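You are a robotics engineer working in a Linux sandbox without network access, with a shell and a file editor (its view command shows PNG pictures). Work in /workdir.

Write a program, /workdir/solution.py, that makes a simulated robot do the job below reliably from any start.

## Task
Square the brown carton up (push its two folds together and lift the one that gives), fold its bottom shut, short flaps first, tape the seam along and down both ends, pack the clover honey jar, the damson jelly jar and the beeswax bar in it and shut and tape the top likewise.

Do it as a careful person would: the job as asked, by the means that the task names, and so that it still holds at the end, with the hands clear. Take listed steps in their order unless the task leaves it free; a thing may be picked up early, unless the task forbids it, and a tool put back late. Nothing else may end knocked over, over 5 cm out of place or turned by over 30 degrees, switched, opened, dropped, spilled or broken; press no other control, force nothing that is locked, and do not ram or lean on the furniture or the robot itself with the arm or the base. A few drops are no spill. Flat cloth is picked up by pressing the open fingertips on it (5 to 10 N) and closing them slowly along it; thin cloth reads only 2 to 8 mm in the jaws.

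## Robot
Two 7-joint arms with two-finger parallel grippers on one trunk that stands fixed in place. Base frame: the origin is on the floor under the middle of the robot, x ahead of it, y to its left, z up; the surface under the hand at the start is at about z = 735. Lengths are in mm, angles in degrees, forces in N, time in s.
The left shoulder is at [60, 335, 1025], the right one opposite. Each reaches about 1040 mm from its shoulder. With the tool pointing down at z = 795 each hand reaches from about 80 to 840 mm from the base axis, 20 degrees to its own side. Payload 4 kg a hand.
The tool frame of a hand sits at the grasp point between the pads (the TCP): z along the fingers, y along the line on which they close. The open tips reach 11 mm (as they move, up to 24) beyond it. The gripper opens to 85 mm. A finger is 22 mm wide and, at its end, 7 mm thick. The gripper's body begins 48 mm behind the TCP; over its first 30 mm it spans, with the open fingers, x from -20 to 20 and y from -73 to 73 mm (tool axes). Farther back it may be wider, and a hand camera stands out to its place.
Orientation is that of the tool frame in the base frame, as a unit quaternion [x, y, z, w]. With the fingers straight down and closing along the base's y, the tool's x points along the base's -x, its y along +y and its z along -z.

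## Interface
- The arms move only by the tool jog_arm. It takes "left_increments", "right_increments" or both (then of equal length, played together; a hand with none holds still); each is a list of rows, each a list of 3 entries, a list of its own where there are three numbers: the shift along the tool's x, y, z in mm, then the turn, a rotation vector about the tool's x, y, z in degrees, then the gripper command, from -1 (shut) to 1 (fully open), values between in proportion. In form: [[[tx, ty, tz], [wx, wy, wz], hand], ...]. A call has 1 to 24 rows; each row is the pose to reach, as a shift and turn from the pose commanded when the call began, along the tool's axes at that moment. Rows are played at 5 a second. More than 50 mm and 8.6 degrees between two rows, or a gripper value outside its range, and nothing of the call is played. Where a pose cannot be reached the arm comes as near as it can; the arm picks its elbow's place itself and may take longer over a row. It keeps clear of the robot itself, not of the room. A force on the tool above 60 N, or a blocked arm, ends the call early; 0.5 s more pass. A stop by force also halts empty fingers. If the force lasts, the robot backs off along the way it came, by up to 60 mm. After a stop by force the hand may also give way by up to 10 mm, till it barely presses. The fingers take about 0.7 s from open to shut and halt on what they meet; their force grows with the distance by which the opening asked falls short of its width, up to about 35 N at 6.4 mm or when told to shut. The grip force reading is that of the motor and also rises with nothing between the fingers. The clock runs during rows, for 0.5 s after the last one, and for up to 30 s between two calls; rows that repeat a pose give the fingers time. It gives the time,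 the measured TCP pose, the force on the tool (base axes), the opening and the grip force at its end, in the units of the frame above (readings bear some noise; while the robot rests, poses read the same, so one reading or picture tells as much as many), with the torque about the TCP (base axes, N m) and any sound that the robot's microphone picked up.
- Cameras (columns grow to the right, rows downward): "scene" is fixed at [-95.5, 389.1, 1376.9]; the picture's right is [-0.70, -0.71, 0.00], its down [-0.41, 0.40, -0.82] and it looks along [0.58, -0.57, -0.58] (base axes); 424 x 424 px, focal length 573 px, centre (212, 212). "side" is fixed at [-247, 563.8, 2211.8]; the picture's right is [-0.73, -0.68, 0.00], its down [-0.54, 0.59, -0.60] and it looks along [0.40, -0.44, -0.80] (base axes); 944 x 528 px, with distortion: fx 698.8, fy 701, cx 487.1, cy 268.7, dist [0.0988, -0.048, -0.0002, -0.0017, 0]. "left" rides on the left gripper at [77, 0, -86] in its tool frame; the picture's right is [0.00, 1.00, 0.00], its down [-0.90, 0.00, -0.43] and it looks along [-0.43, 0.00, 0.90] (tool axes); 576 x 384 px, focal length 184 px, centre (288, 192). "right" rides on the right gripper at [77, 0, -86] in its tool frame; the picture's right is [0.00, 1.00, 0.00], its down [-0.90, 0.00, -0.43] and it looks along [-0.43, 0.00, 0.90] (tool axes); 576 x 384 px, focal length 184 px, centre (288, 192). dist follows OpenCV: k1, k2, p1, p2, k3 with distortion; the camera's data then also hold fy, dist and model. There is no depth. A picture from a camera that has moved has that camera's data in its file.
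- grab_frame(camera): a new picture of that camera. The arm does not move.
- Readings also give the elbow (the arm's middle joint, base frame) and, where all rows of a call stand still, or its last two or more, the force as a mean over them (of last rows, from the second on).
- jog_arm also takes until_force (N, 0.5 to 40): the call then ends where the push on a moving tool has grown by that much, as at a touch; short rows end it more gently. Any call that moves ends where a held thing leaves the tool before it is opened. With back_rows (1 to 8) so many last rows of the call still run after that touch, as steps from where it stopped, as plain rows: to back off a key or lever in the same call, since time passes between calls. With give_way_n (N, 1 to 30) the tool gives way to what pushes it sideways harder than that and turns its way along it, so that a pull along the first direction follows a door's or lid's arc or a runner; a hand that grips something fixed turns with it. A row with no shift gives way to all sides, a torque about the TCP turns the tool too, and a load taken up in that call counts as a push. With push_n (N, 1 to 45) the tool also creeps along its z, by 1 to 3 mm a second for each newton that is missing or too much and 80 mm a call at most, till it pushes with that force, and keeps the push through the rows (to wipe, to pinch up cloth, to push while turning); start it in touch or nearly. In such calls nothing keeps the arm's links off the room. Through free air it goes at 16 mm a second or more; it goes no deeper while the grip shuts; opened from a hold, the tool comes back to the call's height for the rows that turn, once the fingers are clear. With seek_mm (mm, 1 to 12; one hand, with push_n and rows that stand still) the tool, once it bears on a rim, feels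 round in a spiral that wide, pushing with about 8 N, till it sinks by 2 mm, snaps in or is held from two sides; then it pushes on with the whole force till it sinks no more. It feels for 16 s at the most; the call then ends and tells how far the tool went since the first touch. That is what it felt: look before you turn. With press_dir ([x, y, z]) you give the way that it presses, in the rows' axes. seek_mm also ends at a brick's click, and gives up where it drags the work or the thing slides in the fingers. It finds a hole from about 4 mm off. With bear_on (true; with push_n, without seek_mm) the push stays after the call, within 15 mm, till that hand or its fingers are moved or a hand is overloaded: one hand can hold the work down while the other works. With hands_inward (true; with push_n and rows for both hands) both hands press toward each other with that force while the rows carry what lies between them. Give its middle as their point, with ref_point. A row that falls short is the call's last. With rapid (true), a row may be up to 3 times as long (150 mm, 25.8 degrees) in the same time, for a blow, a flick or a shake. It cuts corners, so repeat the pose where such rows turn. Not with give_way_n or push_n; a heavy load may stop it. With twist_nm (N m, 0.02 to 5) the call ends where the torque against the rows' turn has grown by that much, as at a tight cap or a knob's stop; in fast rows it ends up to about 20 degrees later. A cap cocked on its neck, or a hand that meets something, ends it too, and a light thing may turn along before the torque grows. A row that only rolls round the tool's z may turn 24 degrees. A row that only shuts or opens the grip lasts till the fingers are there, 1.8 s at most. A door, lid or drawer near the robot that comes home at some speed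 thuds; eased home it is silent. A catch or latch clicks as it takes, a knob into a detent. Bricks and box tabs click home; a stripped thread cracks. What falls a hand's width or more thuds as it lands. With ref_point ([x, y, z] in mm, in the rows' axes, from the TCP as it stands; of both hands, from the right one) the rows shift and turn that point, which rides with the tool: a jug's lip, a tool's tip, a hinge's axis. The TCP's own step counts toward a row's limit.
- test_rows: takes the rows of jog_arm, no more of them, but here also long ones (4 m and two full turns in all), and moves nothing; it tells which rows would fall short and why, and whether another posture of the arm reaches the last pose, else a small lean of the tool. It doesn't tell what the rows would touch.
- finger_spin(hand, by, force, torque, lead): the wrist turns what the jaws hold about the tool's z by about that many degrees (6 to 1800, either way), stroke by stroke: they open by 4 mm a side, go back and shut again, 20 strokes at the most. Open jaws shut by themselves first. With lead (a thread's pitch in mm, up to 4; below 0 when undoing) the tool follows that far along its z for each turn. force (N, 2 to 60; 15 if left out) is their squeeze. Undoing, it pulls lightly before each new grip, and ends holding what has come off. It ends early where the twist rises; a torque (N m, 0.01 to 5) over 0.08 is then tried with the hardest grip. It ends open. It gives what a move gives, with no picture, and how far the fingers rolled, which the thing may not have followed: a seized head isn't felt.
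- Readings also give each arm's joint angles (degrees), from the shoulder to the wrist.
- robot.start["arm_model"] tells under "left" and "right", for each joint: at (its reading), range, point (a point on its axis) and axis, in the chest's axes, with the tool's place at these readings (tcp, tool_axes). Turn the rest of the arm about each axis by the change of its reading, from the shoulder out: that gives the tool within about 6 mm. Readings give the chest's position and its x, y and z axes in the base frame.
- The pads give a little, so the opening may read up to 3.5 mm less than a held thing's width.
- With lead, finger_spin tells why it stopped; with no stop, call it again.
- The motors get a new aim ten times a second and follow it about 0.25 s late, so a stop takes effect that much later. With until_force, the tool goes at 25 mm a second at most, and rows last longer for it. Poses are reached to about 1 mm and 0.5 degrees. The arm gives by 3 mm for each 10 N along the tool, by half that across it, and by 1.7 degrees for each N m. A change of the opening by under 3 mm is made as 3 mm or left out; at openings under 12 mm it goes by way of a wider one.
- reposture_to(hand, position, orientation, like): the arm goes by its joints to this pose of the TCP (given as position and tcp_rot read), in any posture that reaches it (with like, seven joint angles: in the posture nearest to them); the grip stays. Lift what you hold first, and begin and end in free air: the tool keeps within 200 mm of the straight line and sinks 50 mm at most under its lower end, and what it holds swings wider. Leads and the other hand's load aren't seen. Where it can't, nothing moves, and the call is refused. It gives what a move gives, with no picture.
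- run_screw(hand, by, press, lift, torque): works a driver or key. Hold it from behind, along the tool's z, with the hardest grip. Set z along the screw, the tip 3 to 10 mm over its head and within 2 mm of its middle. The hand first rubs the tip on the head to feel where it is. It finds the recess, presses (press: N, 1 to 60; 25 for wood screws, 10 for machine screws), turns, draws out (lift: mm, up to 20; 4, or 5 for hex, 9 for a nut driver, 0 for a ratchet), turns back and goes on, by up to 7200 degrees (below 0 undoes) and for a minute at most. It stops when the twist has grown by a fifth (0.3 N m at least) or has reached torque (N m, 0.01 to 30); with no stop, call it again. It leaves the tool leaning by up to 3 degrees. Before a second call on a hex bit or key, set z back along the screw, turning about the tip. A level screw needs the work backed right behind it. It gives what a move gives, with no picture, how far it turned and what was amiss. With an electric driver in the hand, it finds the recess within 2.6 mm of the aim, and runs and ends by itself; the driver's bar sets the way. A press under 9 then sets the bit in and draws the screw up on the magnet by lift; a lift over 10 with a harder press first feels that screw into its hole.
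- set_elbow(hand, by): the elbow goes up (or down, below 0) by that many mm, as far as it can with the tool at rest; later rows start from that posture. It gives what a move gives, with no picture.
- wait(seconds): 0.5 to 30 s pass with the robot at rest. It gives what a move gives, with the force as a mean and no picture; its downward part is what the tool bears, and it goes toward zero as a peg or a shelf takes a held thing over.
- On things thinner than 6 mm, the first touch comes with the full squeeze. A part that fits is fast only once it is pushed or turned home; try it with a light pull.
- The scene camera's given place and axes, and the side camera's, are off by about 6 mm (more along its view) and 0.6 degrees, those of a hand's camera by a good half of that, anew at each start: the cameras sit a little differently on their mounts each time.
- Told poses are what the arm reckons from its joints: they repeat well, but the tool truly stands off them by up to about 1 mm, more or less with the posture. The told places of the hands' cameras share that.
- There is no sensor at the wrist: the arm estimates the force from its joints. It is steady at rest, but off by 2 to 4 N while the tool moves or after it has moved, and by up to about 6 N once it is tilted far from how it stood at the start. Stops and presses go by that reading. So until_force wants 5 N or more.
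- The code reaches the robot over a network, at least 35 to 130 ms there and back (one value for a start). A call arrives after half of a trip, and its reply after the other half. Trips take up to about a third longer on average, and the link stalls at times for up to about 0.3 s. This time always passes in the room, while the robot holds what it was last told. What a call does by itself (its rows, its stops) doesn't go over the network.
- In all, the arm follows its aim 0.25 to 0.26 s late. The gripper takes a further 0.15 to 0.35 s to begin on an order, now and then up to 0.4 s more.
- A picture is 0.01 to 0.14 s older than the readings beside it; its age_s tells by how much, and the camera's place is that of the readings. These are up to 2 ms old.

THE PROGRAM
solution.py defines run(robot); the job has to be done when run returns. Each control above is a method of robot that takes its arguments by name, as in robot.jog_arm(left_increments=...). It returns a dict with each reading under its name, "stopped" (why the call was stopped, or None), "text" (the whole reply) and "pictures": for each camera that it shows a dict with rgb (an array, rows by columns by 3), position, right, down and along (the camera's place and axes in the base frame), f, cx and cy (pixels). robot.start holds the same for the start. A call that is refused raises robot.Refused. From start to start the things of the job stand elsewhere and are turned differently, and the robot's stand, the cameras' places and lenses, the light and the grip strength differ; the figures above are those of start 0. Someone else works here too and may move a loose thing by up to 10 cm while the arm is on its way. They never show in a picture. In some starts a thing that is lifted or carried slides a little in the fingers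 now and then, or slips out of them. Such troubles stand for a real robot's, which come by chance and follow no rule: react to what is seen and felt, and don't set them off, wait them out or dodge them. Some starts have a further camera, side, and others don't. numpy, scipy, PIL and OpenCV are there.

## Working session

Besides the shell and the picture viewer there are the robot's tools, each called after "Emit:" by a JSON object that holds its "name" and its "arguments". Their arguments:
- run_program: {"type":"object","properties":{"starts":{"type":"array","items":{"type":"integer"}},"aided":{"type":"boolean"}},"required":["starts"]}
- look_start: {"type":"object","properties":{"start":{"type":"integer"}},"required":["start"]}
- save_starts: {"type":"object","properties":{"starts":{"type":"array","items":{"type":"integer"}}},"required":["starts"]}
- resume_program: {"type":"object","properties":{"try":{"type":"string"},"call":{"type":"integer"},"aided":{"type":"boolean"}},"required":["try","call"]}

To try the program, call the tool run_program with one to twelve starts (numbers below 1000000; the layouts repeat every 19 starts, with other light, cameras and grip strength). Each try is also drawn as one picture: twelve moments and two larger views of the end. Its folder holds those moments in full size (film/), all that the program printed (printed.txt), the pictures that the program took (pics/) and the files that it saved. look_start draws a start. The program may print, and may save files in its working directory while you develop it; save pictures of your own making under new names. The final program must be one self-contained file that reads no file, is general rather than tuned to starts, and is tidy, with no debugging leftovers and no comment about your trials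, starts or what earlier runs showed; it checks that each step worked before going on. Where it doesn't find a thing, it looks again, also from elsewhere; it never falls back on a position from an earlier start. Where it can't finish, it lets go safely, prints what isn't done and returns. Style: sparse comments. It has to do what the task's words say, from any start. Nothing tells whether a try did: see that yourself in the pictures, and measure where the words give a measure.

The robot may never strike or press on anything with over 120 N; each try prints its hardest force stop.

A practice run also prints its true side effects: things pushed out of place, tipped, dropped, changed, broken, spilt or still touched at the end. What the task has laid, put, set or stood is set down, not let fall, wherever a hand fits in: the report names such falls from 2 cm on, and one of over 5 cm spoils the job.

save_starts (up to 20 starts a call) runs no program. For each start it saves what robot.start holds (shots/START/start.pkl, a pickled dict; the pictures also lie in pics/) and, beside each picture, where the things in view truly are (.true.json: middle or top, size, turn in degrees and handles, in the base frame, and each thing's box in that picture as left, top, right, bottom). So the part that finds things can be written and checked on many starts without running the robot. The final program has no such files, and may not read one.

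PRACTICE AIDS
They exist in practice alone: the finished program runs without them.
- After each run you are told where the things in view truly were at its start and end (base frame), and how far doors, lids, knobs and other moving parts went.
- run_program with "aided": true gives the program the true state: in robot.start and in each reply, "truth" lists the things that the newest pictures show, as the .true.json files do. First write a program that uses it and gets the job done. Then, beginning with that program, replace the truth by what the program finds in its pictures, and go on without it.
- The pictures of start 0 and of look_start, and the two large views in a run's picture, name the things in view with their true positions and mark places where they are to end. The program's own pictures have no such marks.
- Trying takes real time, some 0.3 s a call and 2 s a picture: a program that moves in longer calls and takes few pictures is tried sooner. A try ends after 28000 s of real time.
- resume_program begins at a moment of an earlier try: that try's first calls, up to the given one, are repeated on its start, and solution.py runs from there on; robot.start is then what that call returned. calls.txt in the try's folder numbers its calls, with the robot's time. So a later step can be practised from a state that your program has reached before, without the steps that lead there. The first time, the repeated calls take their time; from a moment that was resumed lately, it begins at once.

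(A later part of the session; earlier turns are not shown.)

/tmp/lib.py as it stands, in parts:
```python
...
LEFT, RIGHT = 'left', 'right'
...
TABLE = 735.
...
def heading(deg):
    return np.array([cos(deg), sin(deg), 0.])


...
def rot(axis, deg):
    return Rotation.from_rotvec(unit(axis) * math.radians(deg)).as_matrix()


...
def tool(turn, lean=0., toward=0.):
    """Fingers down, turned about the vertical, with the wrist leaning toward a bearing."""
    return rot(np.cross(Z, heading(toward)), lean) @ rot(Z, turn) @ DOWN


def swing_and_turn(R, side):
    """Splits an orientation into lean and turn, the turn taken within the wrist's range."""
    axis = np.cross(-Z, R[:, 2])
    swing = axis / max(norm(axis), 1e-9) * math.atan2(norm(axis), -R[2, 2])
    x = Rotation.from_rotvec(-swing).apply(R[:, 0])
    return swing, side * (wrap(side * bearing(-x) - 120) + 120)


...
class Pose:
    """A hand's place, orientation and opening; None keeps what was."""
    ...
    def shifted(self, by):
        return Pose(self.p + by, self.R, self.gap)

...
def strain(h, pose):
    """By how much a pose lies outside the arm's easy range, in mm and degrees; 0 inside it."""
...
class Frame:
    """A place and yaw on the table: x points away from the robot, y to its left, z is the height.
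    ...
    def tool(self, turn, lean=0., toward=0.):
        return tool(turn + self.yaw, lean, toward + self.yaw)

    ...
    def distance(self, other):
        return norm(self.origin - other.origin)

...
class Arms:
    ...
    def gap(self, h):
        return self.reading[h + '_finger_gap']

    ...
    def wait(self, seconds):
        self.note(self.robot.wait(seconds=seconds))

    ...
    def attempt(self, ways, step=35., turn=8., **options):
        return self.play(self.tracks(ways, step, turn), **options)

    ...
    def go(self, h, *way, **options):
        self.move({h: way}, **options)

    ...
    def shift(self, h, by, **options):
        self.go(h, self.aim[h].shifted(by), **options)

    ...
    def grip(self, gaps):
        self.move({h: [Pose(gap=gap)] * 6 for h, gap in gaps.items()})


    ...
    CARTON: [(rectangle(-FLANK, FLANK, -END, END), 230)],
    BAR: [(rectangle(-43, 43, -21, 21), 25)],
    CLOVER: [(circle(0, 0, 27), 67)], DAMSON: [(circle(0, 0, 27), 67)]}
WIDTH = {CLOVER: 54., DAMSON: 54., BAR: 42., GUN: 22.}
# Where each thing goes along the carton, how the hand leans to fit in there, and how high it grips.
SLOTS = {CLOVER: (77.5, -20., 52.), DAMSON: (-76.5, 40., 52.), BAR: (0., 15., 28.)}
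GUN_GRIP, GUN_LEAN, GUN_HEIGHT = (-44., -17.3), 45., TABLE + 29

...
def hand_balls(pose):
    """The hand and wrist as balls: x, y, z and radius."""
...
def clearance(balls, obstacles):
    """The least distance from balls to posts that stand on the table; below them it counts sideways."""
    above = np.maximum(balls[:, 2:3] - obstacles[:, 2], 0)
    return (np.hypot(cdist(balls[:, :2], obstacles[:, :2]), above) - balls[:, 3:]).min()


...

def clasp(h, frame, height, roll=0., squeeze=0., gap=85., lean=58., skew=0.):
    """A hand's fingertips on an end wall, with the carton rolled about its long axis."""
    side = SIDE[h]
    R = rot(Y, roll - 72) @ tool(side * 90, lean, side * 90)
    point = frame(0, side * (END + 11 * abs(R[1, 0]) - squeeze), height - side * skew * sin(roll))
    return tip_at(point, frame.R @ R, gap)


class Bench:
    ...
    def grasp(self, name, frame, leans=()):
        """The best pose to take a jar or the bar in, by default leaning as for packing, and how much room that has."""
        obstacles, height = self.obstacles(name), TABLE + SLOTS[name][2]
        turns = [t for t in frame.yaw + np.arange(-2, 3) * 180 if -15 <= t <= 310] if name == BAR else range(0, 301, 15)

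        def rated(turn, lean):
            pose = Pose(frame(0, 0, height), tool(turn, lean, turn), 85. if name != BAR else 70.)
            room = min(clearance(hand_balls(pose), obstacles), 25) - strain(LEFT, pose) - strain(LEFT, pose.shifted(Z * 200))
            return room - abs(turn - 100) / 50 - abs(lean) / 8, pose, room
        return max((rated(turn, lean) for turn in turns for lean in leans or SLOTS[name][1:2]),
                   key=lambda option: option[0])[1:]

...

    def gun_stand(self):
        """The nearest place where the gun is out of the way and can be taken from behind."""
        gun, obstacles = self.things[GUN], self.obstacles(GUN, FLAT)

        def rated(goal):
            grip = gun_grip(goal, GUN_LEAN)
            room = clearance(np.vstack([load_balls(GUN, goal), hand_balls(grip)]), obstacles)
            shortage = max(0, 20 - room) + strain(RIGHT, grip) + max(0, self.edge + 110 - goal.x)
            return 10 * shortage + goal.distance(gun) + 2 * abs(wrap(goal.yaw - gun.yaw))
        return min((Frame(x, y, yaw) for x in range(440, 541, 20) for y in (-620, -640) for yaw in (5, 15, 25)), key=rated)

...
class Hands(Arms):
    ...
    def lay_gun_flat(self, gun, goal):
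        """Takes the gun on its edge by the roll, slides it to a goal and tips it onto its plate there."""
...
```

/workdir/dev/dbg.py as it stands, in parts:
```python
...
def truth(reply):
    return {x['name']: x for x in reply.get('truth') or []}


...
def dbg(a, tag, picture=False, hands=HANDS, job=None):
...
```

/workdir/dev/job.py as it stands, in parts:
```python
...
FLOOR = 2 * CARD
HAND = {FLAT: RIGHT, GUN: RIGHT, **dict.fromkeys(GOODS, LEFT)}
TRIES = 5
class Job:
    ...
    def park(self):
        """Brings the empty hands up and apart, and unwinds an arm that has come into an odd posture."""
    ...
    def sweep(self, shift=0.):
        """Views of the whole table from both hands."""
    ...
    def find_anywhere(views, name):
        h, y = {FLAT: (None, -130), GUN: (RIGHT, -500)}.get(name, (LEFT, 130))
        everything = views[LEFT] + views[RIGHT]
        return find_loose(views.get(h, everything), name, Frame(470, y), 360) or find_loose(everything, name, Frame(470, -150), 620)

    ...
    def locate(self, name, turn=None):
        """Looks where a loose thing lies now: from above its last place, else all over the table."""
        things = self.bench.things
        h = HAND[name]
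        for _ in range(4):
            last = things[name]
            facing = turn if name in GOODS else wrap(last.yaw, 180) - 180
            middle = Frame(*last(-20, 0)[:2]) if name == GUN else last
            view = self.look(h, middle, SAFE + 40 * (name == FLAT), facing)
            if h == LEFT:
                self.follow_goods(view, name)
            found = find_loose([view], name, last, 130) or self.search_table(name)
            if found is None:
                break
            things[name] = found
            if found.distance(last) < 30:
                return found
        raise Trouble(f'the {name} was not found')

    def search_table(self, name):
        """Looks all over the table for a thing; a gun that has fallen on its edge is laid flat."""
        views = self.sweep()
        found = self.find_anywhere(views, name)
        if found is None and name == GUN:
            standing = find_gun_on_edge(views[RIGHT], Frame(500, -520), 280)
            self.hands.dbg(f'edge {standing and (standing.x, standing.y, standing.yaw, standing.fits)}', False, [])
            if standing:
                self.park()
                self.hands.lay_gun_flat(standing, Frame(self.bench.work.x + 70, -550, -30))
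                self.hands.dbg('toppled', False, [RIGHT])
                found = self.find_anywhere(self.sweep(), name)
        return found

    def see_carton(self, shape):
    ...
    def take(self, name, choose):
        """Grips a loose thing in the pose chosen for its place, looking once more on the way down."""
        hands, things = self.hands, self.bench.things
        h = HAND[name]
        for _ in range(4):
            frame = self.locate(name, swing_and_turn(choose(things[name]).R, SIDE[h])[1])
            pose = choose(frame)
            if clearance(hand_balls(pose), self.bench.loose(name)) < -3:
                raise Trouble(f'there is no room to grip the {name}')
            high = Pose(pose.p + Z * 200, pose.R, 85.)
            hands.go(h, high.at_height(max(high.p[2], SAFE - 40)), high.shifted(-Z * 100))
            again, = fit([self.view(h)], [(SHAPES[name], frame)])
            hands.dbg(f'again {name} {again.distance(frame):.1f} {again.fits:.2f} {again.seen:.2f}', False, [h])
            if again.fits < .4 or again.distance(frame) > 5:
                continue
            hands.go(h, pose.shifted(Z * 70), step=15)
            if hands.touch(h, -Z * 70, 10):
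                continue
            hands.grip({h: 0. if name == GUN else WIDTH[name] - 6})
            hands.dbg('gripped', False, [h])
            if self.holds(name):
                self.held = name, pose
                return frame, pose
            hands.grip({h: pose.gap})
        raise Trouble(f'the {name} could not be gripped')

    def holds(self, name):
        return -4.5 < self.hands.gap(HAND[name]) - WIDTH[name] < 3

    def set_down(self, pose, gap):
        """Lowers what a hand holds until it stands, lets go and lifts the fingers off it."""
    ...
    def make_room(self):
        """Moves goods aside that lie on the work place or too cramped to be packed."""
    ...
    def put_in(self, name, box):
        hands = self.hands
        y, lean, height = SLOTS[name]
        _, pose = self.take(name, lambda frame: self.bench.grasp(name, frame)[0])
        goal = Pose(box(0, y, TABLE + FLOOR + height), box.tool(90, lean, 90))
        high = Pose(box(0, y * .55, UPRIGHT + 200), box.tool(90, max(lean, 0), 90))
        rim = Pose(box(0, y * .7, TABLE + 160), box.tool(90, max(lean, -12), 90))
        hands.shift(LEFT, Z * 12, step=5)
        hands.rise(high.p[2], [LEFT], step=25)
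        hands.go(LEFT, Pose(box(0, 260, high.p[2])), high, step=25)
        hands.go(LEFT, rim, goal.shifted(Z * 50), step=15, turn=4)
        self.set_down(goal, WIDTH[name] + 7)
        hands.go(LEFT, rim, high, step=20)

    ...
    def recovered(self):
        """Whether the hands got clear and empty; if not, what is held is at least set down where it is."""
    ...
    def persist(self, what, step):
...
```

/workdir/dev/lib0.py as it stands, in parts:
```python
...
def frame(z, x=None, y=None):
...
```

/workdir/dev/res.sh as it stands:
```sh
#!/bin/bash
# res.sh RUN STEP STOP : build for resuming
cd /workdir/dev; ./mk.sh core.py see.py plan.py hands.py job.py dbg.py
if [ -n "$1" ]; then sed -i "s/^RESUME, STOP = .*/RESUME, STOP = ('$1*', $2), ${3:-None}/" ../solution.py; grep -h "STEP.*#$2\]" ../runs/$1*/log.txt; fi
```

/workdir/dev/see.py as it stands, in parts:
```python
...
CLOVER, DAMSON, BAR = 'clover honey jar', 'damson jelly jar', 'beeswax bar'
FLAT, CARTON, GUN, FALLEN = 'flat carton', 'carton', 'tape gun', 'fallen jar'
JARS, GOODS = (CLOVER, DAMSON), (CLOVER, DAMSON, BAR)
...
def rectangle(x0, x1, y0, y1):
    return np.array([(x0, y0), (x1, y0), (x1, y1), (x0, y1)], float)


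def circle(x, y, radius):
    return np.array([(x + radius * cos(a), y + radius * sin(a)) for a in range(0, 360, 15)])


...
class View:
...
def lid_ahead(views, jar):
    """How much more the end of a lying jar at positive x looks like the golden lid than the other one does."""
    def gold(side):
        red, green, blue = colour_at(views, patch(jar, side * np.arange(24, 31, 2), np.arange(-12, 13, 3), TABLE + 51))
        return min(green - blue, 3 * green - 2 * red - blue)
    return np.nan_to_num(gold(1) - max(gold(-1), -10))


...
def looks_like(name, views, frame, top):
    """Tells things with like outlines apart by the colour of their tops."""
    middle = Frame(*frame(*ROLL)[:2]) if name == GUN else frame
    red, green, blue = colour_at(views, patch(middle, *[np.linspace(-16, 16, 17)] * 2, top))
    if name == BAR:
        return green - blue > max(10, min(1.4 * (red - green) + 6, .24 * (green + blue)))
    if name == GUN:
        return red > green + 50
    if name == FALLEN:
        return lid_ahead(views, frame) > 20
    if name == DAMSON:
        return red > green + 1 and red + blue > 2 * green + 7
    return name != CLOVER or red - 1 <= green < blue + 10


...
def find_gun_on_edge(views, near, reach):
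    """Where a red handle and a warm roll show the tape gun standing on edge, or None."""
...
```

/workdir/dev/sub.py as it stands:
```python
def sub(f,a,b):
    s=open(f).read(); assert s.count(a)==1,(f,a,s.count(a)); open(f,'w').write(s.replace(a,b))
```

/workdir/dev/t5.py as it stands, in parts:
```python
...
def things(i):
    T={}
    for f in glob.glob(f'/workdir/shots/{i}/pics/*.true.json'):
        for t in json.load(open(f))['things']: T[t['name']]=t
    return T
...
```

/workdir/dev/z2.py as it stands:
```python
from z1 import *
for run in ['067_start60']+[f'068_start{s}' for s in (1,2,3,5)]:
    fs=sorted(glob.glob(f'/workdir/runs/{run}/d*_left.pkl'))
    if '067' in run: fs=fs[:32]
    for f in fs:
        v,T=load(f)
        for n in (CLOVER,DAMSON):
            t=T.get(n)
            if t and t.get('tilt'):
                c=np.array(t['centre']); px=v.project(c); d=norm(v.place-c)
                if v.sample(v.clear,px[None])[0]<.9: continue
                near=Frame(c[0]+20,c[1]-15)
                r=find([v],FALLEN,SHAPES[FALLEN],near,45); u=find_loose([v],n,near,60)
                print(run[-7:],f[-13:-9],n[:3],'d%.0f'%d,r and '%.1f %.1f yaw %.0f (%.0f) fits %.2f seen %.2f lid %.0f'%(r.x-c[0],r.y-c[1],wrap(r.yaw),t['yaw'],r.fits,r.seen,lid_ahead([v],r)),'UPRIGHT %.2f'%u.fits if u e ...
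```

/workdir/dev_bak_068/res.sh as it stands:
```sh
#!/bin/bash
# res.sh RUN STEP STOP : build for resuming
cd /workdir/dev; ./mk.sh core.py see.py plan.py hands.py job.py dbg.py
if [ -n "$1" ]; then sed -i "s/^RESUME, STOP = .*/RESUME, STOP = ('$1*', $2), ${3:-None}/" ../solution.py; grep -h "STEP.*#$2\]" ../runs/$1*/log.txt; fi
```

View /workdir/v/a.png

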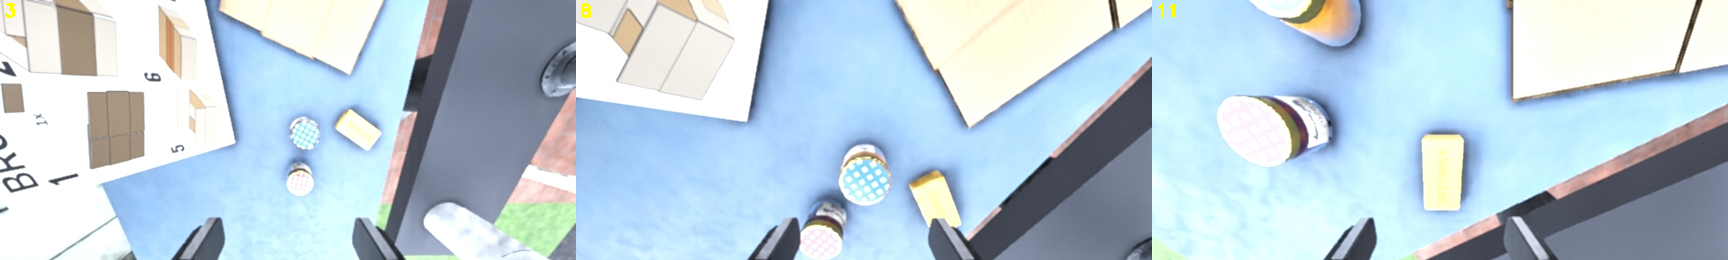

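```bash
cd /workdir/dev; python3 - <<'E'
from sub import sub
sub('see.py',"""        return min(green - blue, 3 * green - 2 * red - blue)
    return np.nan_to_num(gold(1) - max(gold(-1), -10))""","""        return green - blue - 1.5 * (red - green)
    return np.nan_to_num(gold(1) - gold(-1))""")
sub('see.py',"""        return red > green + 1 and red + blue > 2 * green + 7
""","""        return red > green + 1 and red + blue > 2 * green + 7 and red > min(blue + 12, 240)
""")
sub('plan.py',"""    BAR: [(rectangle(-43, 43, -21, 21), 25)],
    CLOVER: [(circle(0, 0, 27), 67)], DAMSON: [(circle(0, 0, 27), 67)]}
WIDTH = {CLOVER: 54., DAMSON: 54., BAR: 42., GUN: 22.}
# Where each thing goes along the carton, how the hand leans to fit in there, and how high it grips.
SLOTS = {CLOVER: (77.5, -20., 52.), DAMSON: (-76.5, 40., 52.), BAR: (0., 15., 28.)}""",
"""    BAR: [(rectangle(-43, 43, -21, 21), 25)],
    FALLEN: [(rectangle(-33, 33, -27, 27), 54)], **dict.fromkeys(JARS, [(circle(0, 0, 27), 67)])}
WIDTHS = {CLOVER: (54,), DAMSON: (54,), BAR: (42,), GUN: (22,), FALLEN: (54, 66)}
GRIP_HEIGHT = {CLOVER: 52., DAMSON: 52., BAR: 28., FALLEN: 32.}
# Where each thing goes along the carton, and how the hand leans to fit in there.
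SLOTS = {CLOVER: (77.5, -20.), DAMSON: (-76.5, 40.), BAR: (0., 15.)}""")
sub('plan.py','''def clasp(h,''','''def jar_swing(jar):
    """The hand on a lying jar, and on the same jar stood up."""
    return [Pose(jar(10, 0, TABLE + z), jar.tool(180, lean), 85.) for z, lean in ((27, 35), (42, -55))]


def clasp(h,''')
sub('plan.py',"""        obstacles, height = self.obstacles(name), TABLE + SLOTS[name][2]
        turns = [t for t in frame.yaw + np.arange(-2, 3) * 180 if -15 <= t <= 310] if name == BAR else range(0, 301, 15)
""","""        obstacles, height = self.obstacles(name), TABLE + GRIP_HEIGHT[name]
        turns = range(0, 301, 15)
        if name not in JARS:
            turns = [t for t in frame.yaw + np.arange(-720, 721, 180 if name == BAR else 90) if -15 <= t <= 310]
""")
sub('plan.py',"leans or SLOTS[name][1:2]","leans or SLOTS[name][1:]")
sub('plan.py','''    def gun_stand(self):''','''    def jar_stand(self):
        """The nearest place with room to swing the fallen jar upright."""
        obstacles = self.obstacles(FALLEN)

        def rated(goal):
            poses = jar_swing(goal) + [Pose(goal(0, 0, TABLE + 32), tool(0), 85.)]
            room = min(clearance(hand_balls(pose), obstacles) - strain(LEFT, pose) for pose in poses)
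            return 10 * max(0, 25 - room) + goal.distance(self.things[FALLEN])
        goals = [Frame(x, y, -90) for x in range(340, 621, 20) for y in range(115, 400, 20)]
        return min(filter(self.bears, goals), key=rated)

    def gun_stand(self):''')
sub('job.py',"HAND = {FLAT: RIGHT, GUN: RIGHT, **dict.fromkeys(GOODS, LEFT)}","HAND = {FLAT: RIGHT, GUN: RIGHT, FALLEN: LEFT, **dict.fromkeys(GOODS, LEFT)}")
sub('job.py',"facing = turn if name in GOODS else","facing = turn if h == LEFT else")
sub('job.py','''        """Looks all over the table for a thing; a gun that has fallen on its edge is laid flat."""
        views = self.sweep()
        found = self.find_anywhere(views, name)
        if found is None and name == GUN:
            standing = find_gun_on_edge(views[RIGHT], Frame(500, -520), 280)
            self.hands.dbg(f'edge {standing and (standing.x, standing.y, standing.yaw, standing.fits)}', False, [])
            if standing:
                self.park()
                self.hands.lay_gun_flat(standing, Frame(self.bench.work.x + 70, -550, -30))
                self.hands.dbg('toppled', False, [RIGHT])
                found = self.find_anywhere(self.sweep(), name)
        return found
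''','''        """Looks all over the table for a thing; a jar or the gun that has fallen over is set right."""
        views = self.sweep()
        found = self.find_anywhere(views, name)
        if found or name not in (GUN, *JARS):
            return found
        fallen = find_gun_on_edge(views[RIGHT], Frame(500, -520), 280) if name == GUN else self.find_anywhere(views, FALLEN)
        self.hands.dbg(f'fallen {fallen and (fallen.x, fallen.y, fallen.yaw, fallen.fits)}', False, [])
        if fallen is None:
            return None
        self.park()
        if name == GUN:
            self.hands.lay_gun_flat(fallen, Frame(self.bench.work.x + 70, -550, -30))
        else:
            self.stand_jar_up(name, fallen)
        return self.find_anywhere(self.sweep(), name)

    def stand_jar_up(self, name, jar):
        """Lays a fallen jar down where there is room, grips it anew and swings it upright."""
        hands, bench = self.hands, self.bench
        del bench.things[name]
        bench.things[FALLEN] = jar
        try:
            jar, pose = self.take(FALLEN, lambda jar: bench.grasp(FALLEN, jar, (0, 20, -20))[0])
            goal = bench.jar_stand()
            laid = Pose(goal(0, 0, pose.p[2]), goal.R @ jar.R.T @ pose.R)
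            hands.go(LEFT, pose.shifted(Z * 85).gripping, laid.shifted(Z * 85), laid.shifted(Z * 20), step=14, turn=6)
            bench.things[FALLEN] = goal
            self.set_down(laid, 85.)
            jar, pose = self.take(FALLEN, lambda jar: jar_swing(jar)[0])
            stood = jar_swing(jar)[1]
            hands.go(LEFT, Pose(pose.p + Z * 35), Pose(stood.p + Z * 20, stood.R), step=8, turn=5)
            self.set_down(stood, 85.)
            hands.dbg('stood', True, [LEFT])
        finally:
            bench.things[name] = bench.things.pop(FALLEN)
'''.replace("pose.shifted(Z * 85).gripping","Pose(pose.p + Z * 85)"))
sub('job.py',"hands.grip({h: 0. if name == GUN else WIDTH[name] - 6})","hands.grip({h: 0. if name == GUN else WIDTHS[name][0] - 6})")
sub('job.py',"        return -4.5 < self.hands.gap(HAND[name]) - WIDTH[name] < 3","        return any(-4.5 < self.hands.gap(HAND[name]) - width < 3 for width in WIDTHS[name])")
sub('job.py',"""        y, lean, height = SLOTS[name]
""","""        y, lean = SLOTS[name]
""")
sub('job.py',"TABLE + FLOOR + height), box.tool","TABLE + FLOOR + GRIP_HEIGHT[name]), box.tool")
sub('job.py',"self.set_down(goal, WIDTH[name] + 7)","self.set_down(goal, WIDTHS[name][0] + 7)")
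E
grep -n "WIDTH\[" *.py | grep -v "^[a-z][0-9]"; cat core.py see.py plan.py hands.py > /tmp/lib.py; python3 z2.py | awk '{print $3,$(NF-1),$NF}' | sort | uniq -c | sort -k2,2 -k4n | awk '{printf "%s:%s:%s:%s ",$2,$3,$4,$1}'; python3 - <<'E'
exec(open('/tmp/lib.py').read())
for x in (340,450,600):
  for y in (115,250,380):
    print(x,y,[round(strain(LEFT,p)) for p in jar_swing(Frame(x,y,-90))],[round(strain(LEFT,p.shifted(Z*200))) for p in jar_swing(Frame(x,y,-90))], end=' | ')
  print()
a,b=jar_swing(Frame(450,200,-90)); print(a.R.round(2),b.R.round(2),(b.R@a.R.T@heading(-90)).round(2),swing_and_turn(a.R,1),swing_and_turn(b.R,1)); print((hand_balls(a)[:,2]-hand_balls(a)[:,3]-TABLE).min(),(hand_balls(b)[:,2]-hand_balls(b)[:,3]-TABLE).min())
E
```

```text
hook.py:15:                g = WIDTH[name] + 4
clo:d465:None:1 clo:d478:None:1 clo:d479:None:2 clo:d499:None:2 clo:d503:None:2 clo:lid:22:2 clo:lid:25:1 clo:lid:26:1 clo:lid:27:1 clo:lid:29:1 clo:lid:30:1 clo:lid:32:1 clo:lid:33:1 clo:lid:36:2 clo:lid:37:1 clo:lid:38:1 clo:lid:39:6 clo:lid:40:1 clo:lid:41:3 clo:lid:42:2 clo:lid:43:4 clo:lid:44:1 clo:lid:45:2 clo:lid:46:3 clo:lid:47:3 clo:lid:48:1 clo:lid:49:1 clo:lid:50:2 clo:lid:51:1 clo:lid:53:1 dam:d229:None:1 dam:d232:None:1 dam:d300:None:1 dam:d301:None:2 dam:UPRIGHT:0.62:1 dam:lid:20:1 dam:lid:46:1 dam:lid:62:1 dam:lid:65:2 dam:lid:67:2 dam:lid:70:1 dam:lid:72:1 dam:lid:73:1 dam:lid:75:2 dam:lid:76:2 dam:lid:78:2 dam:lid:80:1 dam:lid:81:2 dam:lid:86:1 dam:lid:88:1 dam:lid:92:1 dam:lid:94:1 dam:lid:96:1 dam:lid:97:1 dam:lid:100:1 dam:lid:103:1 340 115 [0, 0] [0, 0] | 340 250 [0, 0] [0, 0] | 340 380 [0, 0] [0, 0] | 
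450 115 [0, 0] [0, 0] | 450 250 [0, 0] [0, 0] | 450 380 [0, 0] [0, 0] | 
600 115 [0, 0] [0, 0] | 600 250 [0, 0] [0, 0] | 600 380 [0, 0] [0, 0] | 
[[-0.   -1.   -0.  ]
 [-0.82  0.    0.57]
 [-0.57  0.   -0.82]] [[-0.   -1.    0.  ]
 [-0.57  0.   -0.82]
 [ 0.82 -0.   -0.57]] [-0. -0.  1.] (array([ 6.10865238e-01,  3.74047079e-17, -0.00000000e+00]), 90.0) (array([-9.59931089e-01, -5.87788268e-17,  0.00000000e+00]), 90.0)
14.361695911421975 29.852847127297878
```

```bash
cd /workdir/dev; python3 z2.py | grep -E "UPRIGHT|lid (2[0-9]|3[0-3]) |d465"; cat > hook.py <<'E'


def drops(self):
    hands = self.hands
    self.persist('find', self.survey)
    self.make_room()
    seed = int(abs(self.robot.start['left_position'][0]) * 10)
    def seen(name):
        t = truth(self.robot.grab_frame(camera='scene')).get(name) or truth(self.robot.grab_frame(camera=LEFT)).get(name)
        return t and (t['centre'], t.get('yaw'), t.get('tilt'))
    for j, name in enumerate(JARS * 2):
        try:
            self.park(); self.make_room()
            _, pose = self.take(name, lambda frame: self.bench.grasp(name, frame)[0])
            hands.shift(LEFT, Z * 12, step=5)
            hands.shift(LEFT, Z * 70, step=25)
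            hands.go(LEFT, Pose(R=rot(pose.R[:, 1], (1 if name == CLOVER else -1) * np.sign(pose.R[2, 0] or 1) * np.sign(SLOTS[name][1]) * 0 + (-48 if name == CLOVER else 48)) @ pose.R))
            hands.attempt({LEFT: [Pose(gap=60.)] * 8}); self.held = None
            hands.wait(3); self.recovered()
            print(name[:6], 'dropped', seen(name))
            f = self.locate(name, 90)
            print('   then', seen(name), round(f.x), round(f.y))
        except Trouble as t:
            print('stop at', name, t); self.hands.dbg('trouble', True); self.recovered(); print('   now', seen(name))
Job.run = drops
E
python3 - <<'E'
exec(open('/tmp/lib.py').read())
for lean in (-20,40):
    R=tool(90,lean,90)
    for a in (-48,48): print(lean,a,swing_and_turn(rot(R[:,1],a)@R,1), (rot(R[:,1],a)@R)[:,2].round(2))
E
```

```text
start60 d046 clo d465 -2.4 3.6 yaw 162 (-107) fits 1.00 seen 1.00 lid 44 
start60 d051 clo d465 -2.9 3.7 yaw 159 (-107) fits 1.00 seen 1.00 lid 53 
start60 d056 clo d465 None 
start60 d061 clo d465 -2.5 3.6 yaw 162 (-107) fits 1.00 seen 1.00 lid 42 
_start2 d029 clo d427 -1.6 2.5 yaw 8 (96) fits 0.89 seen 1.00 lid 32 
_start2 d035 dam d412 0.0 1.0 yaw -11 (78) fits 1.00 seen 1.00 lid 108 UPRIGHT 0.62
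_start5 d022 clo d480 1.4 0.5 yaw 22 (111) fits 0.94 seen 1.00 lid 22 
_start5 d026 clo d390 -0.2 0.5 yaw 21 (111) fits 0.78 seen 1.00 lid 29 
_start5 d028 clo d365 -0.3 0.9 yaw 21 (111) fits 0.74 seen 1.00 lid 26 
_start5 d029 clo d369 -1.1 0.3 yaw 20 (111) fits 0.86 seen 1.00 lid 25 
_start5 d031 clo d480 1.5 0.6 yaw 21 (111) fits 0.95 seen 1.00 lid 22 
_start5 d031 dam d487 10.5 0.9 yaw 5 (95) fits 0.53 seen 1.00 lid 20 
_start5 d033 clo d415 1.0 0.9 yaw 21 (111) fits 0.90 seen 1.00 lid 27 
_start5 d035 clo d389 -0.2 0.7 yaw 22 (111) fits 0.80 seen 1.00 lid 33 
_start5 d037 clo d379 -0.5 0.5 yaw 24 (111) fits 0.87 seen 1.00 lid 30 
-20 -48 (array([ 1.18682389e+00, -2.25644392e-16,  0.00000000e+00]), 90.0) [ 0.    0.93 -0.37]
-20 48 (array([-4.88692191e-01,  1.54323295e-16,  0.00000000e+00]), 90.0) [-0.   -0.47 -0.88]
40 -48 (array([ 1.39626340e-01, -1.28445643e-16,  0.00000000e+00]), 90.0) [ 0.    0.14 -0.99]
40 48 (array([-1.53588974e+00,  2.77707276e-16,  0.00000000e+00]), 90.0) [-0.   -1.   -0.03]
```

```bash
cd /workdir/dev; python3 - <<'E'
from sub import sub
sub('see.py',"return lid_ahead(views, frame) > 20","return frame.fits > .66 and lid_ahead(views, frame) > 12")
sub('hook.py',"(1 if name == CLOVER else -1) * np.sign(pose.R[2, 0] or 1) * np.sign(SLOTS[name][1]) * 0 + (-48 if name == CLOVER else 48)","(55 if name == CLOVER else -55)")
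sub('hook.py',"hands.shift(LEFT, Z * 70, step=25)","hands.shift(LEFT, Z * 45, step=25)")
E
./res.sh; cat hook.py >> ../solution.py; cd ..; python3 -c "import ast;ast.parse(open('solution.py').read())"
```

```text
(no output)
```

Emit:
{"name": "run_program", "arguments": {"starts": [3,8,9,15], "aided": true}}

```text
start 3: the program ran to its end; ended at 662 s after 405 calls; force stops 0; side effects: porch honey was dropped, not set down; porch jelly was dropped, not set down; clover honey jar was let fall 7 cm into its place; damson jelly jar was let fall 7 cm into its place; picture: runs/069_start3/film.png
truly, at the start (base frame, mm): brown carton middle [399.0, -126.0, 737.0], turned -100.0 degrees; clover honey jar middle [320.0, 67.0, 768.0], turned -147.0 degrees; brown carton inside top [355.0, -117.0, 813.0], turned -100.0 degrees; damson jelly jar middle [464.0, 112.0, 768.0], turned -32.0 degrees; beeswax bar middle [608.0, 82.0, 747.0], turned 107.0 degrees; brown carton back top flap middle [459.0, -289.0, 746.0], turned to 0.0 degrees (shut 90.0, open 0.0); brown carton right top flap middle [449.0, -323.0, 739.0], turned to -0.0 degrees (shut 90.0, open 0.0); brown carton back wall middle [372.0, -273.0, 746.0], turned to 178.0 degrees (shut 90.0, open 0.0); brown carton right wall middle [366.0, -308.0, 739.0], turned to 2.0 degrees (shut 90.0, open 0.0); carton leaflet middle [723.0, -201.0, 868.0], turned -85.0 degrees; brown carton front top flap middle [486.0, -142.0, 737.0], turned to 0.0 degrees (shut 90.0, open 0.0); brown carton left top flap middle [489.0, -106.0, 743.0], turned to 0.0 degrees (shut 90.0, open 0.0); brown carton back bottom flap middle [285.0, -257.0, 746.0], turned to 0.0 degrees (shut 90.0, open 0.0);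 brown carton left wall middle [405.0, -91.0, 743.0], turned to 2.0 degrees (shut 90.0, open 0.0); brown carton right bottom flap middle [282.0, -292.0, 739.0], turned to -0.0 degrees (shut 90.0, open 0.0); brown carton left bottom flap middle [322.0, -76.0, 743.0], turned to 0.0 degrees (shut 90.0, open 0.0)
truly, at the end (base frame, mm): brown carton middle [399.0, -126.0, 737.0], turned -100.0 degrees; clover honey jar middle [380.0, 205.0, 768.0], turned 170.0 degrees; brown carton inside top [355.0, -117.0, 813.0], turned -100.0 degrees; damson jelly jar middle [492.0, 89.0, 762.0], turned 19.0 degrees; beeswax bar middle [620.0, 115.0, 747.0], turned 107.0 degrees; red tape gun middle [548.0, -518.0, 764.0], turned 3.0 degrees; brown carton right top flap middle [449.0, -323.0, 739.0], turned to -0.0 degrees (shut 90.0, open 0.0); brown carton back top flap middle [459.0, -289.0, 746.0], turned to 0.0 degrees (shut 90.0, open 0.0); brown carton right wall middle [366.0, -308.0, 739.0], turned to 2.0 degrees (shut 90.0, open 0.0); brown carton back wall middle [372.0, -273.0, 746.0], turned to 178.0 degrees (shut 90.0, open 0.0); brown carton left wall middle [405.0, -91.0, 743.0], turned to 2.0 degrees (shut 90.0, open 0.0); brown carton left top flap middle [489.0, -106.0, 743.0], turned to 0.0 degrees (shut 90.0, open 0.0); brown carton left bottom flap middle [322.0, -76.0, 743.0], turned to 0.0 degrees (shut 90.0, open 0.0); brown carton right bottom flap middle [282.0, -292.0, 739.0], turned to -0.0 degrees (shut 90.0, open 0.0); brown carton front top flap middle [486.0, -142.0, 737.0], turned to 0.0 degrees (shut 90.0, open 0.0); brown carton back bottom flap middle [285.0, -257.0, 746.0], turned to 0.0 degrees (shut 90.0, open 0.0)
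truly, parts that move: brown carton back top flap turns from 90 (shut) to 0 (open) degrees: 0 at the start, 0 to 0 on the way, 0 at the end; brown carton right top flap turns from 90 (shut) to 0 (open) degrees: -0 at the start, -0 to -0 on the way, -0 at the end; brown carton back wall turns from 90 (shut) to 0 (open) degrees: 178 at the start, 178 to 178 on the way, 178 at the end; brown carton right wall turns from 90 (shut) to 0 (open) degrees: 2 at the start, 2 to 2 on the way, 2 at the end; brown carton front top flap turns from 90 (shut) to 0 (open) degrees: 0 at the start, 0 to 0 on the way, 0 at the end; brown carton left top flap turns from 90 (shut) to 0 (open) degrees: 0 at the start, 0 to 0 on the way, 0 at the end; brown carton back bottom flap turns from 90 (shut) to 0 (open) degrees: 0 at the start, 0 to 0 on the way, 0 at the end; brown carton left wall turns from 90 (shut) to 0 (open) degrees: 2 at the start, 2 to 2 on the way, 2 at the end
clover dropped ([377.0, 251.0, 762.0], -165.0, 90)
   then ([363.0, 206.0, 768.0], 13.0, 0) 365 209
damson dropped ([470.0, 97.0, 762.0], 14.0, 90)
   then ([482.0, 104.0, 768.0], -45.0, 0) 483 105
clover dropped ([376.0, 242.0, 762.0], 18.0, 90)
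   then ([380.0, 205.0, 768.0], 170.0, 0) 383 207
damson dropped ([492.0, 89.0, 762.0], 19.0, 90)
stop at damson jelly jar the left hand is out of reach
   now ([492.0, 89.0, 762.0], 19.0, 90)
real 741

start 8: the program ran to its end; ended at 682 s after 417 calls; force stops 0; side effects: porch jelly was dropped, not set down; damson jelly jar was let fall 7 cm into its place; picture: runs/069_start8/film.png
truly, at the start (base frame, mm): brown carton middle [345.0, -27.0, 737.0], turned -76.0 degrees; clover honey jar middle [443.0, 163.0, 768.0], turned -12.0 degrees; brown carton inside top [302.0, -38.0, 813.0], turned -76.0 degrees; damson jelly jar middle [595.0, -20.0, 768.0], turned -171.0 degrees; beeswax bar middle [561.0, 97.0, 747.0], turned 168.0 degrees; brown carton back top flap middle [468.0, -151.0, 746.0], turned to 0.0 degrees (shut 90.0, open 0.0); brown carton back wall middle [382.0, -172.0, 746.0], turned to 178.0 degrees (shut 90.0, open 0.0); carton leaflet middle [748.0, -127.0, 868.0], turned -92.0 degrees; brown carton back bottom flap middle [295.0, -194.0, 746.0], turned to 0.0 degrees (shut 90.0, open 0.0); brown carton left top flap middle [419.0, 28.0, 743.0], turned to 0.0 degrees (shut 90.0, open 0.0); brown carton front top flap middle [431.0, -5.0, 737.0], turned to 0.0 degrees (shut 90.0, open 0.0); brown carton left wall middle [337.0, 7.0, 743.0], turned to 2.0 degrees (shut 90.0, open 0.0); brown carton left bottom flap middle [254.0, -13.0, 743.0], turned to 0.0 degrees (shut 90.0, open 0.0); brown carton front bottom flap middle [259.0, -48.0, 737.0], turned to 0.0 degrees (shut 90.0, open 0.0); red tape gun middle [568.0, -547.0, 764.0], turned 5.0 degrees
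truly, at the end (base frame, mm): brown carton middle [345.0, -27.0, 737.0], turned -76.0 degrees; clover honey jar middle [441.0, 181.0, 768.0], turned -60.0 degrees; brown carton inside top [302.0, -38.0, 813.0], turned -76.0 degrees; damson jelly jar middle [590.0, 168.0, 762.0], turned -160.0 degrees; beeswax bar middle [520.0, 114.0, 747.0], turned 167.0 degrees; red tape gun middle [568.0, -547.0, 764.0], turned 5.0 degrees; brown carton left top flap middle [419.0, 28.0, 743.0], turned to 0.0 degrees (shut 90.0, open 0.0); brown carton front top flap middle [431.0, -5.0, 737.0], turned to 0.0 degrees (shut 90.0, open 0.0); brown carton left wall middle [337.0, 7.0, 743.0], turned to 2.0 degrees (shut 90.0, open 0.0); brown carton left bottom flap middle [254.0, -13.0, 743.0], turned to 0.0 degrees (shut 90.0, open 0.0); brown carton back top flap middle [468.0, -151.0, 746.0], turned to 0.0 degrees (shut 90.0, open 0.0); brown carton right wall middle [390.0, -207.0, 739.0], turned to 2.0 degrees (shut 90.0, open 0.0); brown carton front bottom flap middle [259.0, -48.0, 737.0], turned to 0.0 degrees (shut 90.0, open 0.0); brown carton right top flap middle [473.0, -186.0, 739.0], turned to -0.0 degrees (shut 90.0, open 0.0); brown carton right bottom flap middle [308.0, -227.0, 739.0], turned to -0.0 degrees (shut 90.0, open 0.0); brown carton back wall middle [382.0, -172.0, 746.0], turned to 178.0 degrees (shut 90.0, open 0.0)
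truly, parts that move: brown carton back top flap turns from 90 (shut) to 0 (open) degrees: 0 at the start, 0 to 0 on the way, 0 at the end; brown carton back wall turns from 90 (shut) to 0 (open) degrees: 178 at the start, 178 to 178 on the way, 178 at the end; brown carton back bottom flap turns from 90 (shut) to 0 (open) degrees: 0 at the start, 0 to 0 on the way, 0 at the end; brown carton left top flap turns from 90 (shut) to 0 (open) degrees: 0 at the start, 0 to 0 on the way, 0 at the end; brown carton front top flap turns from 90 (shut) to 0 (open) degrees: 0 at the start, 0 to 0 on the way, 0 at the end; brown carton left wall turns from 90 (shut) to 0 (open) degrees: 2 at the start, 2 to 2 on the way, 2 at the end; brown carton left bottom flap turns from 90 (shut) to 0 (open) degrees: 0 at the start, 0 to 0 on the way, 0 at the end; brown carton front bottom flap turns from 90 (shut) to 0 (open) degrees: 0 at the start, 0 to 0 on the way, 0 at the end
clover dropped ([438.0, 181.0, 762.0], 14.0, 90)
   then ([441.0, 181.0, 768.0], 152.0, 0) 440 183
damson dropped ([627.0, 201.0, 762.0], -161.0, 90)
stop at damson jelly jar stopped in row 11 (left hand): the held thing left the tool; the commanded pose is now the measured one
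   now ([610.0, 195.0, 762.0], -176.0, 90)
clover dropped ([431.0, 197.0, 762.0], -160.0, 90)
   then ([441.0, 181.0, 768.0], -60.0, 0) 440 182
damson dropped ([590.0, 168.0, 762.0], -160.0, 90)
stop at damson jelly jar the left hand is out of reach
   now ([590.0, 168.0, 762.0], -160.0, 90)
real 792

start 9: the program ran to its end; ended at 916 s after 552 calls; force stops 0; side effects: porch honey was dropped, not set down; porch jelly was dropped, not set down; clover honey jar was let fall 7 cm into its place; damson jelly jar was let fall 7 cm into its place; picture: runs/069_start9/film.png
truly, at the start (base frame, mm): brown carton middle [388.0, -251.0, 737.0], turned -56.0 degrees; clover honey jar middle [478.0, -10.0, 768.0], turned 118.0 degrees; brown carton inside top [352.0, -276.0, 813.0], turned -56.0 degrees; damson jelly jar middle [334.0, -8.0, 768.0], turned 57.0 degrees; beeswax bar middle [634.0, 48.0, 747.0], turned -162.0 degrees; brown carton back wall middle [473.0, -374.0, 746.0], turned to 178.0 degrees (shut 90.0, open 0.0); brown carton back top flap middle [546.0, -324.0, 746.0], turned to 0.0 degrees (shut 90.0, open 0.0); brown carton back bottom flap middle [400.0, -424.0, 746.0], turned to 0.0 degrees (shut 90.0, open 0.0); brown carton front top flap middle [462.0, -200.0, 737.0], turned to 0.0 degrees (shut 90.0, open 0.0); red tape gun middle [471.0, -614.0, 764.0], turned -11.0 degrees; brown carton front bottom flap middle [315.0, -301.0, 737.0], turned to 0.0 degrees (shut 90.0, open 0.0); brown carton left wall middle [368.0, -222.0, 743.0], turned to 2.0 degrees (shut 90.0, open 0.0); brown carton left top flap middle [438.0, -174.0, 743.0], turned to 0.0 degrees (shut 90.0, open 0.0); carton leaflet middle [784.0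, -343.0, 868.0], turned -91.0 degrees; brown carton left bottom flap middle [298.0, -270.0, 743.0], turned to 0.0 degrees (shut 90.0, open 0.0)
truly, at the end (base frame, mm): brown carton middle [388.0, -251.0, 737.0], turned -56.0 degrees; clover honey jar middle [400.0, 216.0, 768.0], turned 48.0 degrees; brown carton inside top [352.0, -276.0, 813.0], turned -56.0 degrees; damson jelly jar middle [502.0, 104.0, 768.0], turned 60.0 degrees; beeswax bar middle [619.0, 116.0, 747.0], turned -162.0 degrees; brown carton back wall middle [473.0, -374.0, 746.0], turned to 178.0 degrees (shut 90.0, open 0.0); brown carton back top flap middle [546.0, -324.0, 746.0], turned to 0.0 degrees (shut 90.0, open 0.0); brown carton back bottom flap middle [400.0, -424.0, 746.0], turned to 0.0 degrees (shut 90.0, open 0.0); carton leaflet middle [784.0, -343.0, 868.0], turned -91.0 degrees; brown carton front top flap middle [462.0, -200.0, 737.0], turned to 0.0 degrees (shut 90.0, open 0.0); red tape gun middle [471.0, -614.0, 764.0], turned -11.0 degrees; brown carton left wall middle [368.0, -222.0, 743.0], turned to 2.0 degrees (shut 90.0, open 0.0); brown carton left top flap middle [438.0, -174.0, 743.0], turned to 0.0 degrees (shut 90.0, open 0.0); brown carton front bottom flap middle [315.0, -301.0, 737.0], turned to 0.0 degrees (shut 90.0, open 0.0); brown carton left bottom flap middle [298.0, -270.0, 743.0], turned to 0.0 degrees (shut 90.0, open 0.0)
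truly, parts that move: brown carton back wall turns from 90 (shut) to 0 (open) degrees: 178 at the start, 178 to 178 on the way, 178 at the end; brown carton back top flap turns from 90 (shut) to 0 (open) degrees: 0 at the start, 0 to 0 on the way, 0 at the end; brown carton back bottom flap turns from 90 (shut) to 0 (open) degrees: 0 at the start, 0 to 0 on the way, 0 at the end; brown carton front top flap turns from 90 (shut) to 0 (open) degrees: 0 at the start, 0 to 0 on the way, 0 at the end; brown carton front bottom flap turns from 90 (shut) to 0 (open) degrees: 0 at the start, 0 to 0 on the way, 0 at the end; brown carton left wall turns from 90 (shut) to 0 (open) degrees: 2 at the start, 2 to 2 on the way, 2 at the end; brown carton left top flap turns from 90 (shut) to 0 (open) degrees: 0 at the start, 0 to 0 on the way, 0 at the end; brown carton left bottom flap turns from 90 (shut) to 0 (open) degrees: 0 at the start, 0 to 0 on the way, 0 at the end
clover dropped ([528.0, 251.0, 762.0], 21.0, 90)
stop at clover honey jar the left hand is out of reach
   now ([528.0, 251.0, 762.0], 21.0, 90)
damson dropped ([461.0, 120.0, 762.0], -5.0, 90)
   then ([460.0, 103.0, 768.0], 62.0, 0) 460 103
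clover dropped ([373.0, 254.0, 762.0], -162.0, 90)
   then ([340.0, 104.0, 768.0], 48.0, 0) 340 103
damson dropped ([481.0, 105.0, 762.0], 1.0, 90)
   then ([502.0, 104.0, 768.0], 60.0, 0) 502 103
real 1064

start 15: the program ran to its end; ended at 359 s after 261 calls; force stops 0; side effects: none; picture: runs/069_start15/film.png
truly, at the start (base frame, mm): brown carton middle [428.0, -140.0, 737.0], turned -111.0 degrees; clover honey jar middle [437.0, 109.0, 768.0], turned 63.0 degrees; brown carton inside top [387.0, -124.0, 813.0], turned -111.0 degrees; damson jelly jar middle [444.0, 205.0, 768.0], turned -12.0 degrees; beeswax bar middle [323.0, 107.0, 747.0], turned -31.0 degrees; brown carton back top flap middle [456.0, -312.0, 746.0], turned to 0.0 degrees (shut 90.0, open 0.0); brown carton back wall middle [374.0, -279.0, 746.0], turned to 178.0 degrees (shut 90.0, open 0.0); brown carton right top flap middle [440.0, -343.0, 739.0], turned to -0.0 degrees (shut 90.0, open 0.0); brown carton front top flap middle [511.0, -172.0, 737.0], turned to 0.0 degrees (shut 90.0, open 0.0); brown carton right wall middle [361.0, -312.0, 739.0], turned to 2.0 degrees (shut 90.0, open 0.0); brown carton left top flap middle [520.0, -138.0, 743.0], turned to 0.0 degrees (shut 90.0, open 0.0); carton leaflet middle [701.0, -67.0, 868.0], turned -85.0 degrees; brown carton left wall middle [441.0, -107.0, 743.0], turned to 2.0 degrees (shut 90.0, open 0.0); brown carton back bottom flap middle [291.0, -247.0, 746.0], turned to 0.0 degrees (shut 90.0, open 0.0); brown carton right bottom flap middle [282.0, -281.0, 739.0], turned to -0.0 degrees (shut 90.0, open 0.0); brown carton front bottom flap middle [346.0, -107.0, 737.0], turned to 0.0 degrees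 (shut 90.0, open 0.0)
truly, at the end (base frame, mm): brown carton middle [428.0, -140.0, 737.0], turned -111.0 degrees; clover honey jar middle [349.0, 105.0, 768.0], turned -115.0 degrees; brown carton inside top [387.0, -124.0, 813.0], turned -111.0 degrees; damson jelly jar middle [444.0, 205.0, 768.0], turned -12.0 degrees; beeswax bar middle [419.0, 356.0, 747.0], turned -31.0 degrees; red tape gun middle [451.0, -560.0, 764.0], turned 21.0 degrees; brown carton right top flap middle [440.0, -343.0, 739.0], turned to -0.0 degrees (shut 90.0, open 0.0); brown carton back top flap middle [456.0, -312.0, 746.0], turned to 0.0 degrees (shut 90.0, open 0.0); brown carton right wall middle [361.0, -312.0, 739.0], turned to 2.0 degrees (shut 90.0, open 0.0); brown carton back wall middle [374.0, -279.0, 746.0], turned to 178.0 degrees (shut 90.0, open 0.0); carton leaflet middle [701.0, -67.0, 868.0], turned -85.0 degrees; brown carton left bottom flap middle [362.0, -76.0, 743.0], turned to 0.0 degrees (shut 90.0, open 0.0); brown carton left wall middle [441.0, -107.0, 743.0], turned to 2.0 degrees (shut 90.0, open 0.0); brown carton right bottom flap middle [282.0, -281.0, 739.0], turned to -0.0 degrees (shut 90.0, open 0.0); brown carton left top flap middle [520.0, -138.0, 743.0], turned to 0.0 degrees (shut 90.0, open 0.0); brown carton front bottom flap middle [346.0, -107.0, 737.0], turned to 0.0 degrees (shut 90.0, open 0.0)
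truly, parts that move: brown carton back top flap turns from 90 (shut) to 0 (open) degrees: 0 at the start, 0 to 0 on the way, 0 at the end; brown carton back wall turns from 90 (shut) to 0 (open) degrees: 178 at the start, 178 to 178 on the way, 178 at the end; brown carton right top flap turns from 90 (shut) to 0 (open) degrees: -0 at the start, -0 to -0 on the way, -0 at the end; brown carton front top flap turns from 90 (shut) to 0 (open) degrees: 0 at the start, 0 to 0 on the way, 0 at the end; brown carton right wall turns from 90 (shut) to 0 (open) degrees: 2 at the start, 2 to 2 on the way, 2 at the end; brown carton left top flap turns from 90 (shut) to 0 (open) degrees: 0 at the start, 0 to 0 on the way, 0 at the end; brown carton left wall turns from 90 (shut) to 0 (open) degrees: 2 at the start, 2 to 2 on the way, 2 at the end; brown carton back bottom flap turns from 90 (shut) to 0 (open) degrees: 0 at the start, 0 to 0 on the way, 0 at the end
clover dropped ([513.0, 134.0, 762.0], 161.0, 90)
stop at clover honey jar the clover honey jar was not found
   now ([349.0, 105.0, 768.0], -115.0, 180)
stop at damson jelly jar the clover honey jar was not found
   now ([444.0, 205.0, 768.0], -12.0, 0)
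stop at clover honey jar the clover honey jar was not found
   now ([349.0, 105.0, 768.0], -115.0, 180)
stop at damson jelly jar the clover honey jar was not found
   now ([444.0, 205.0, 768.0], -12.0, 0)
real 404
```

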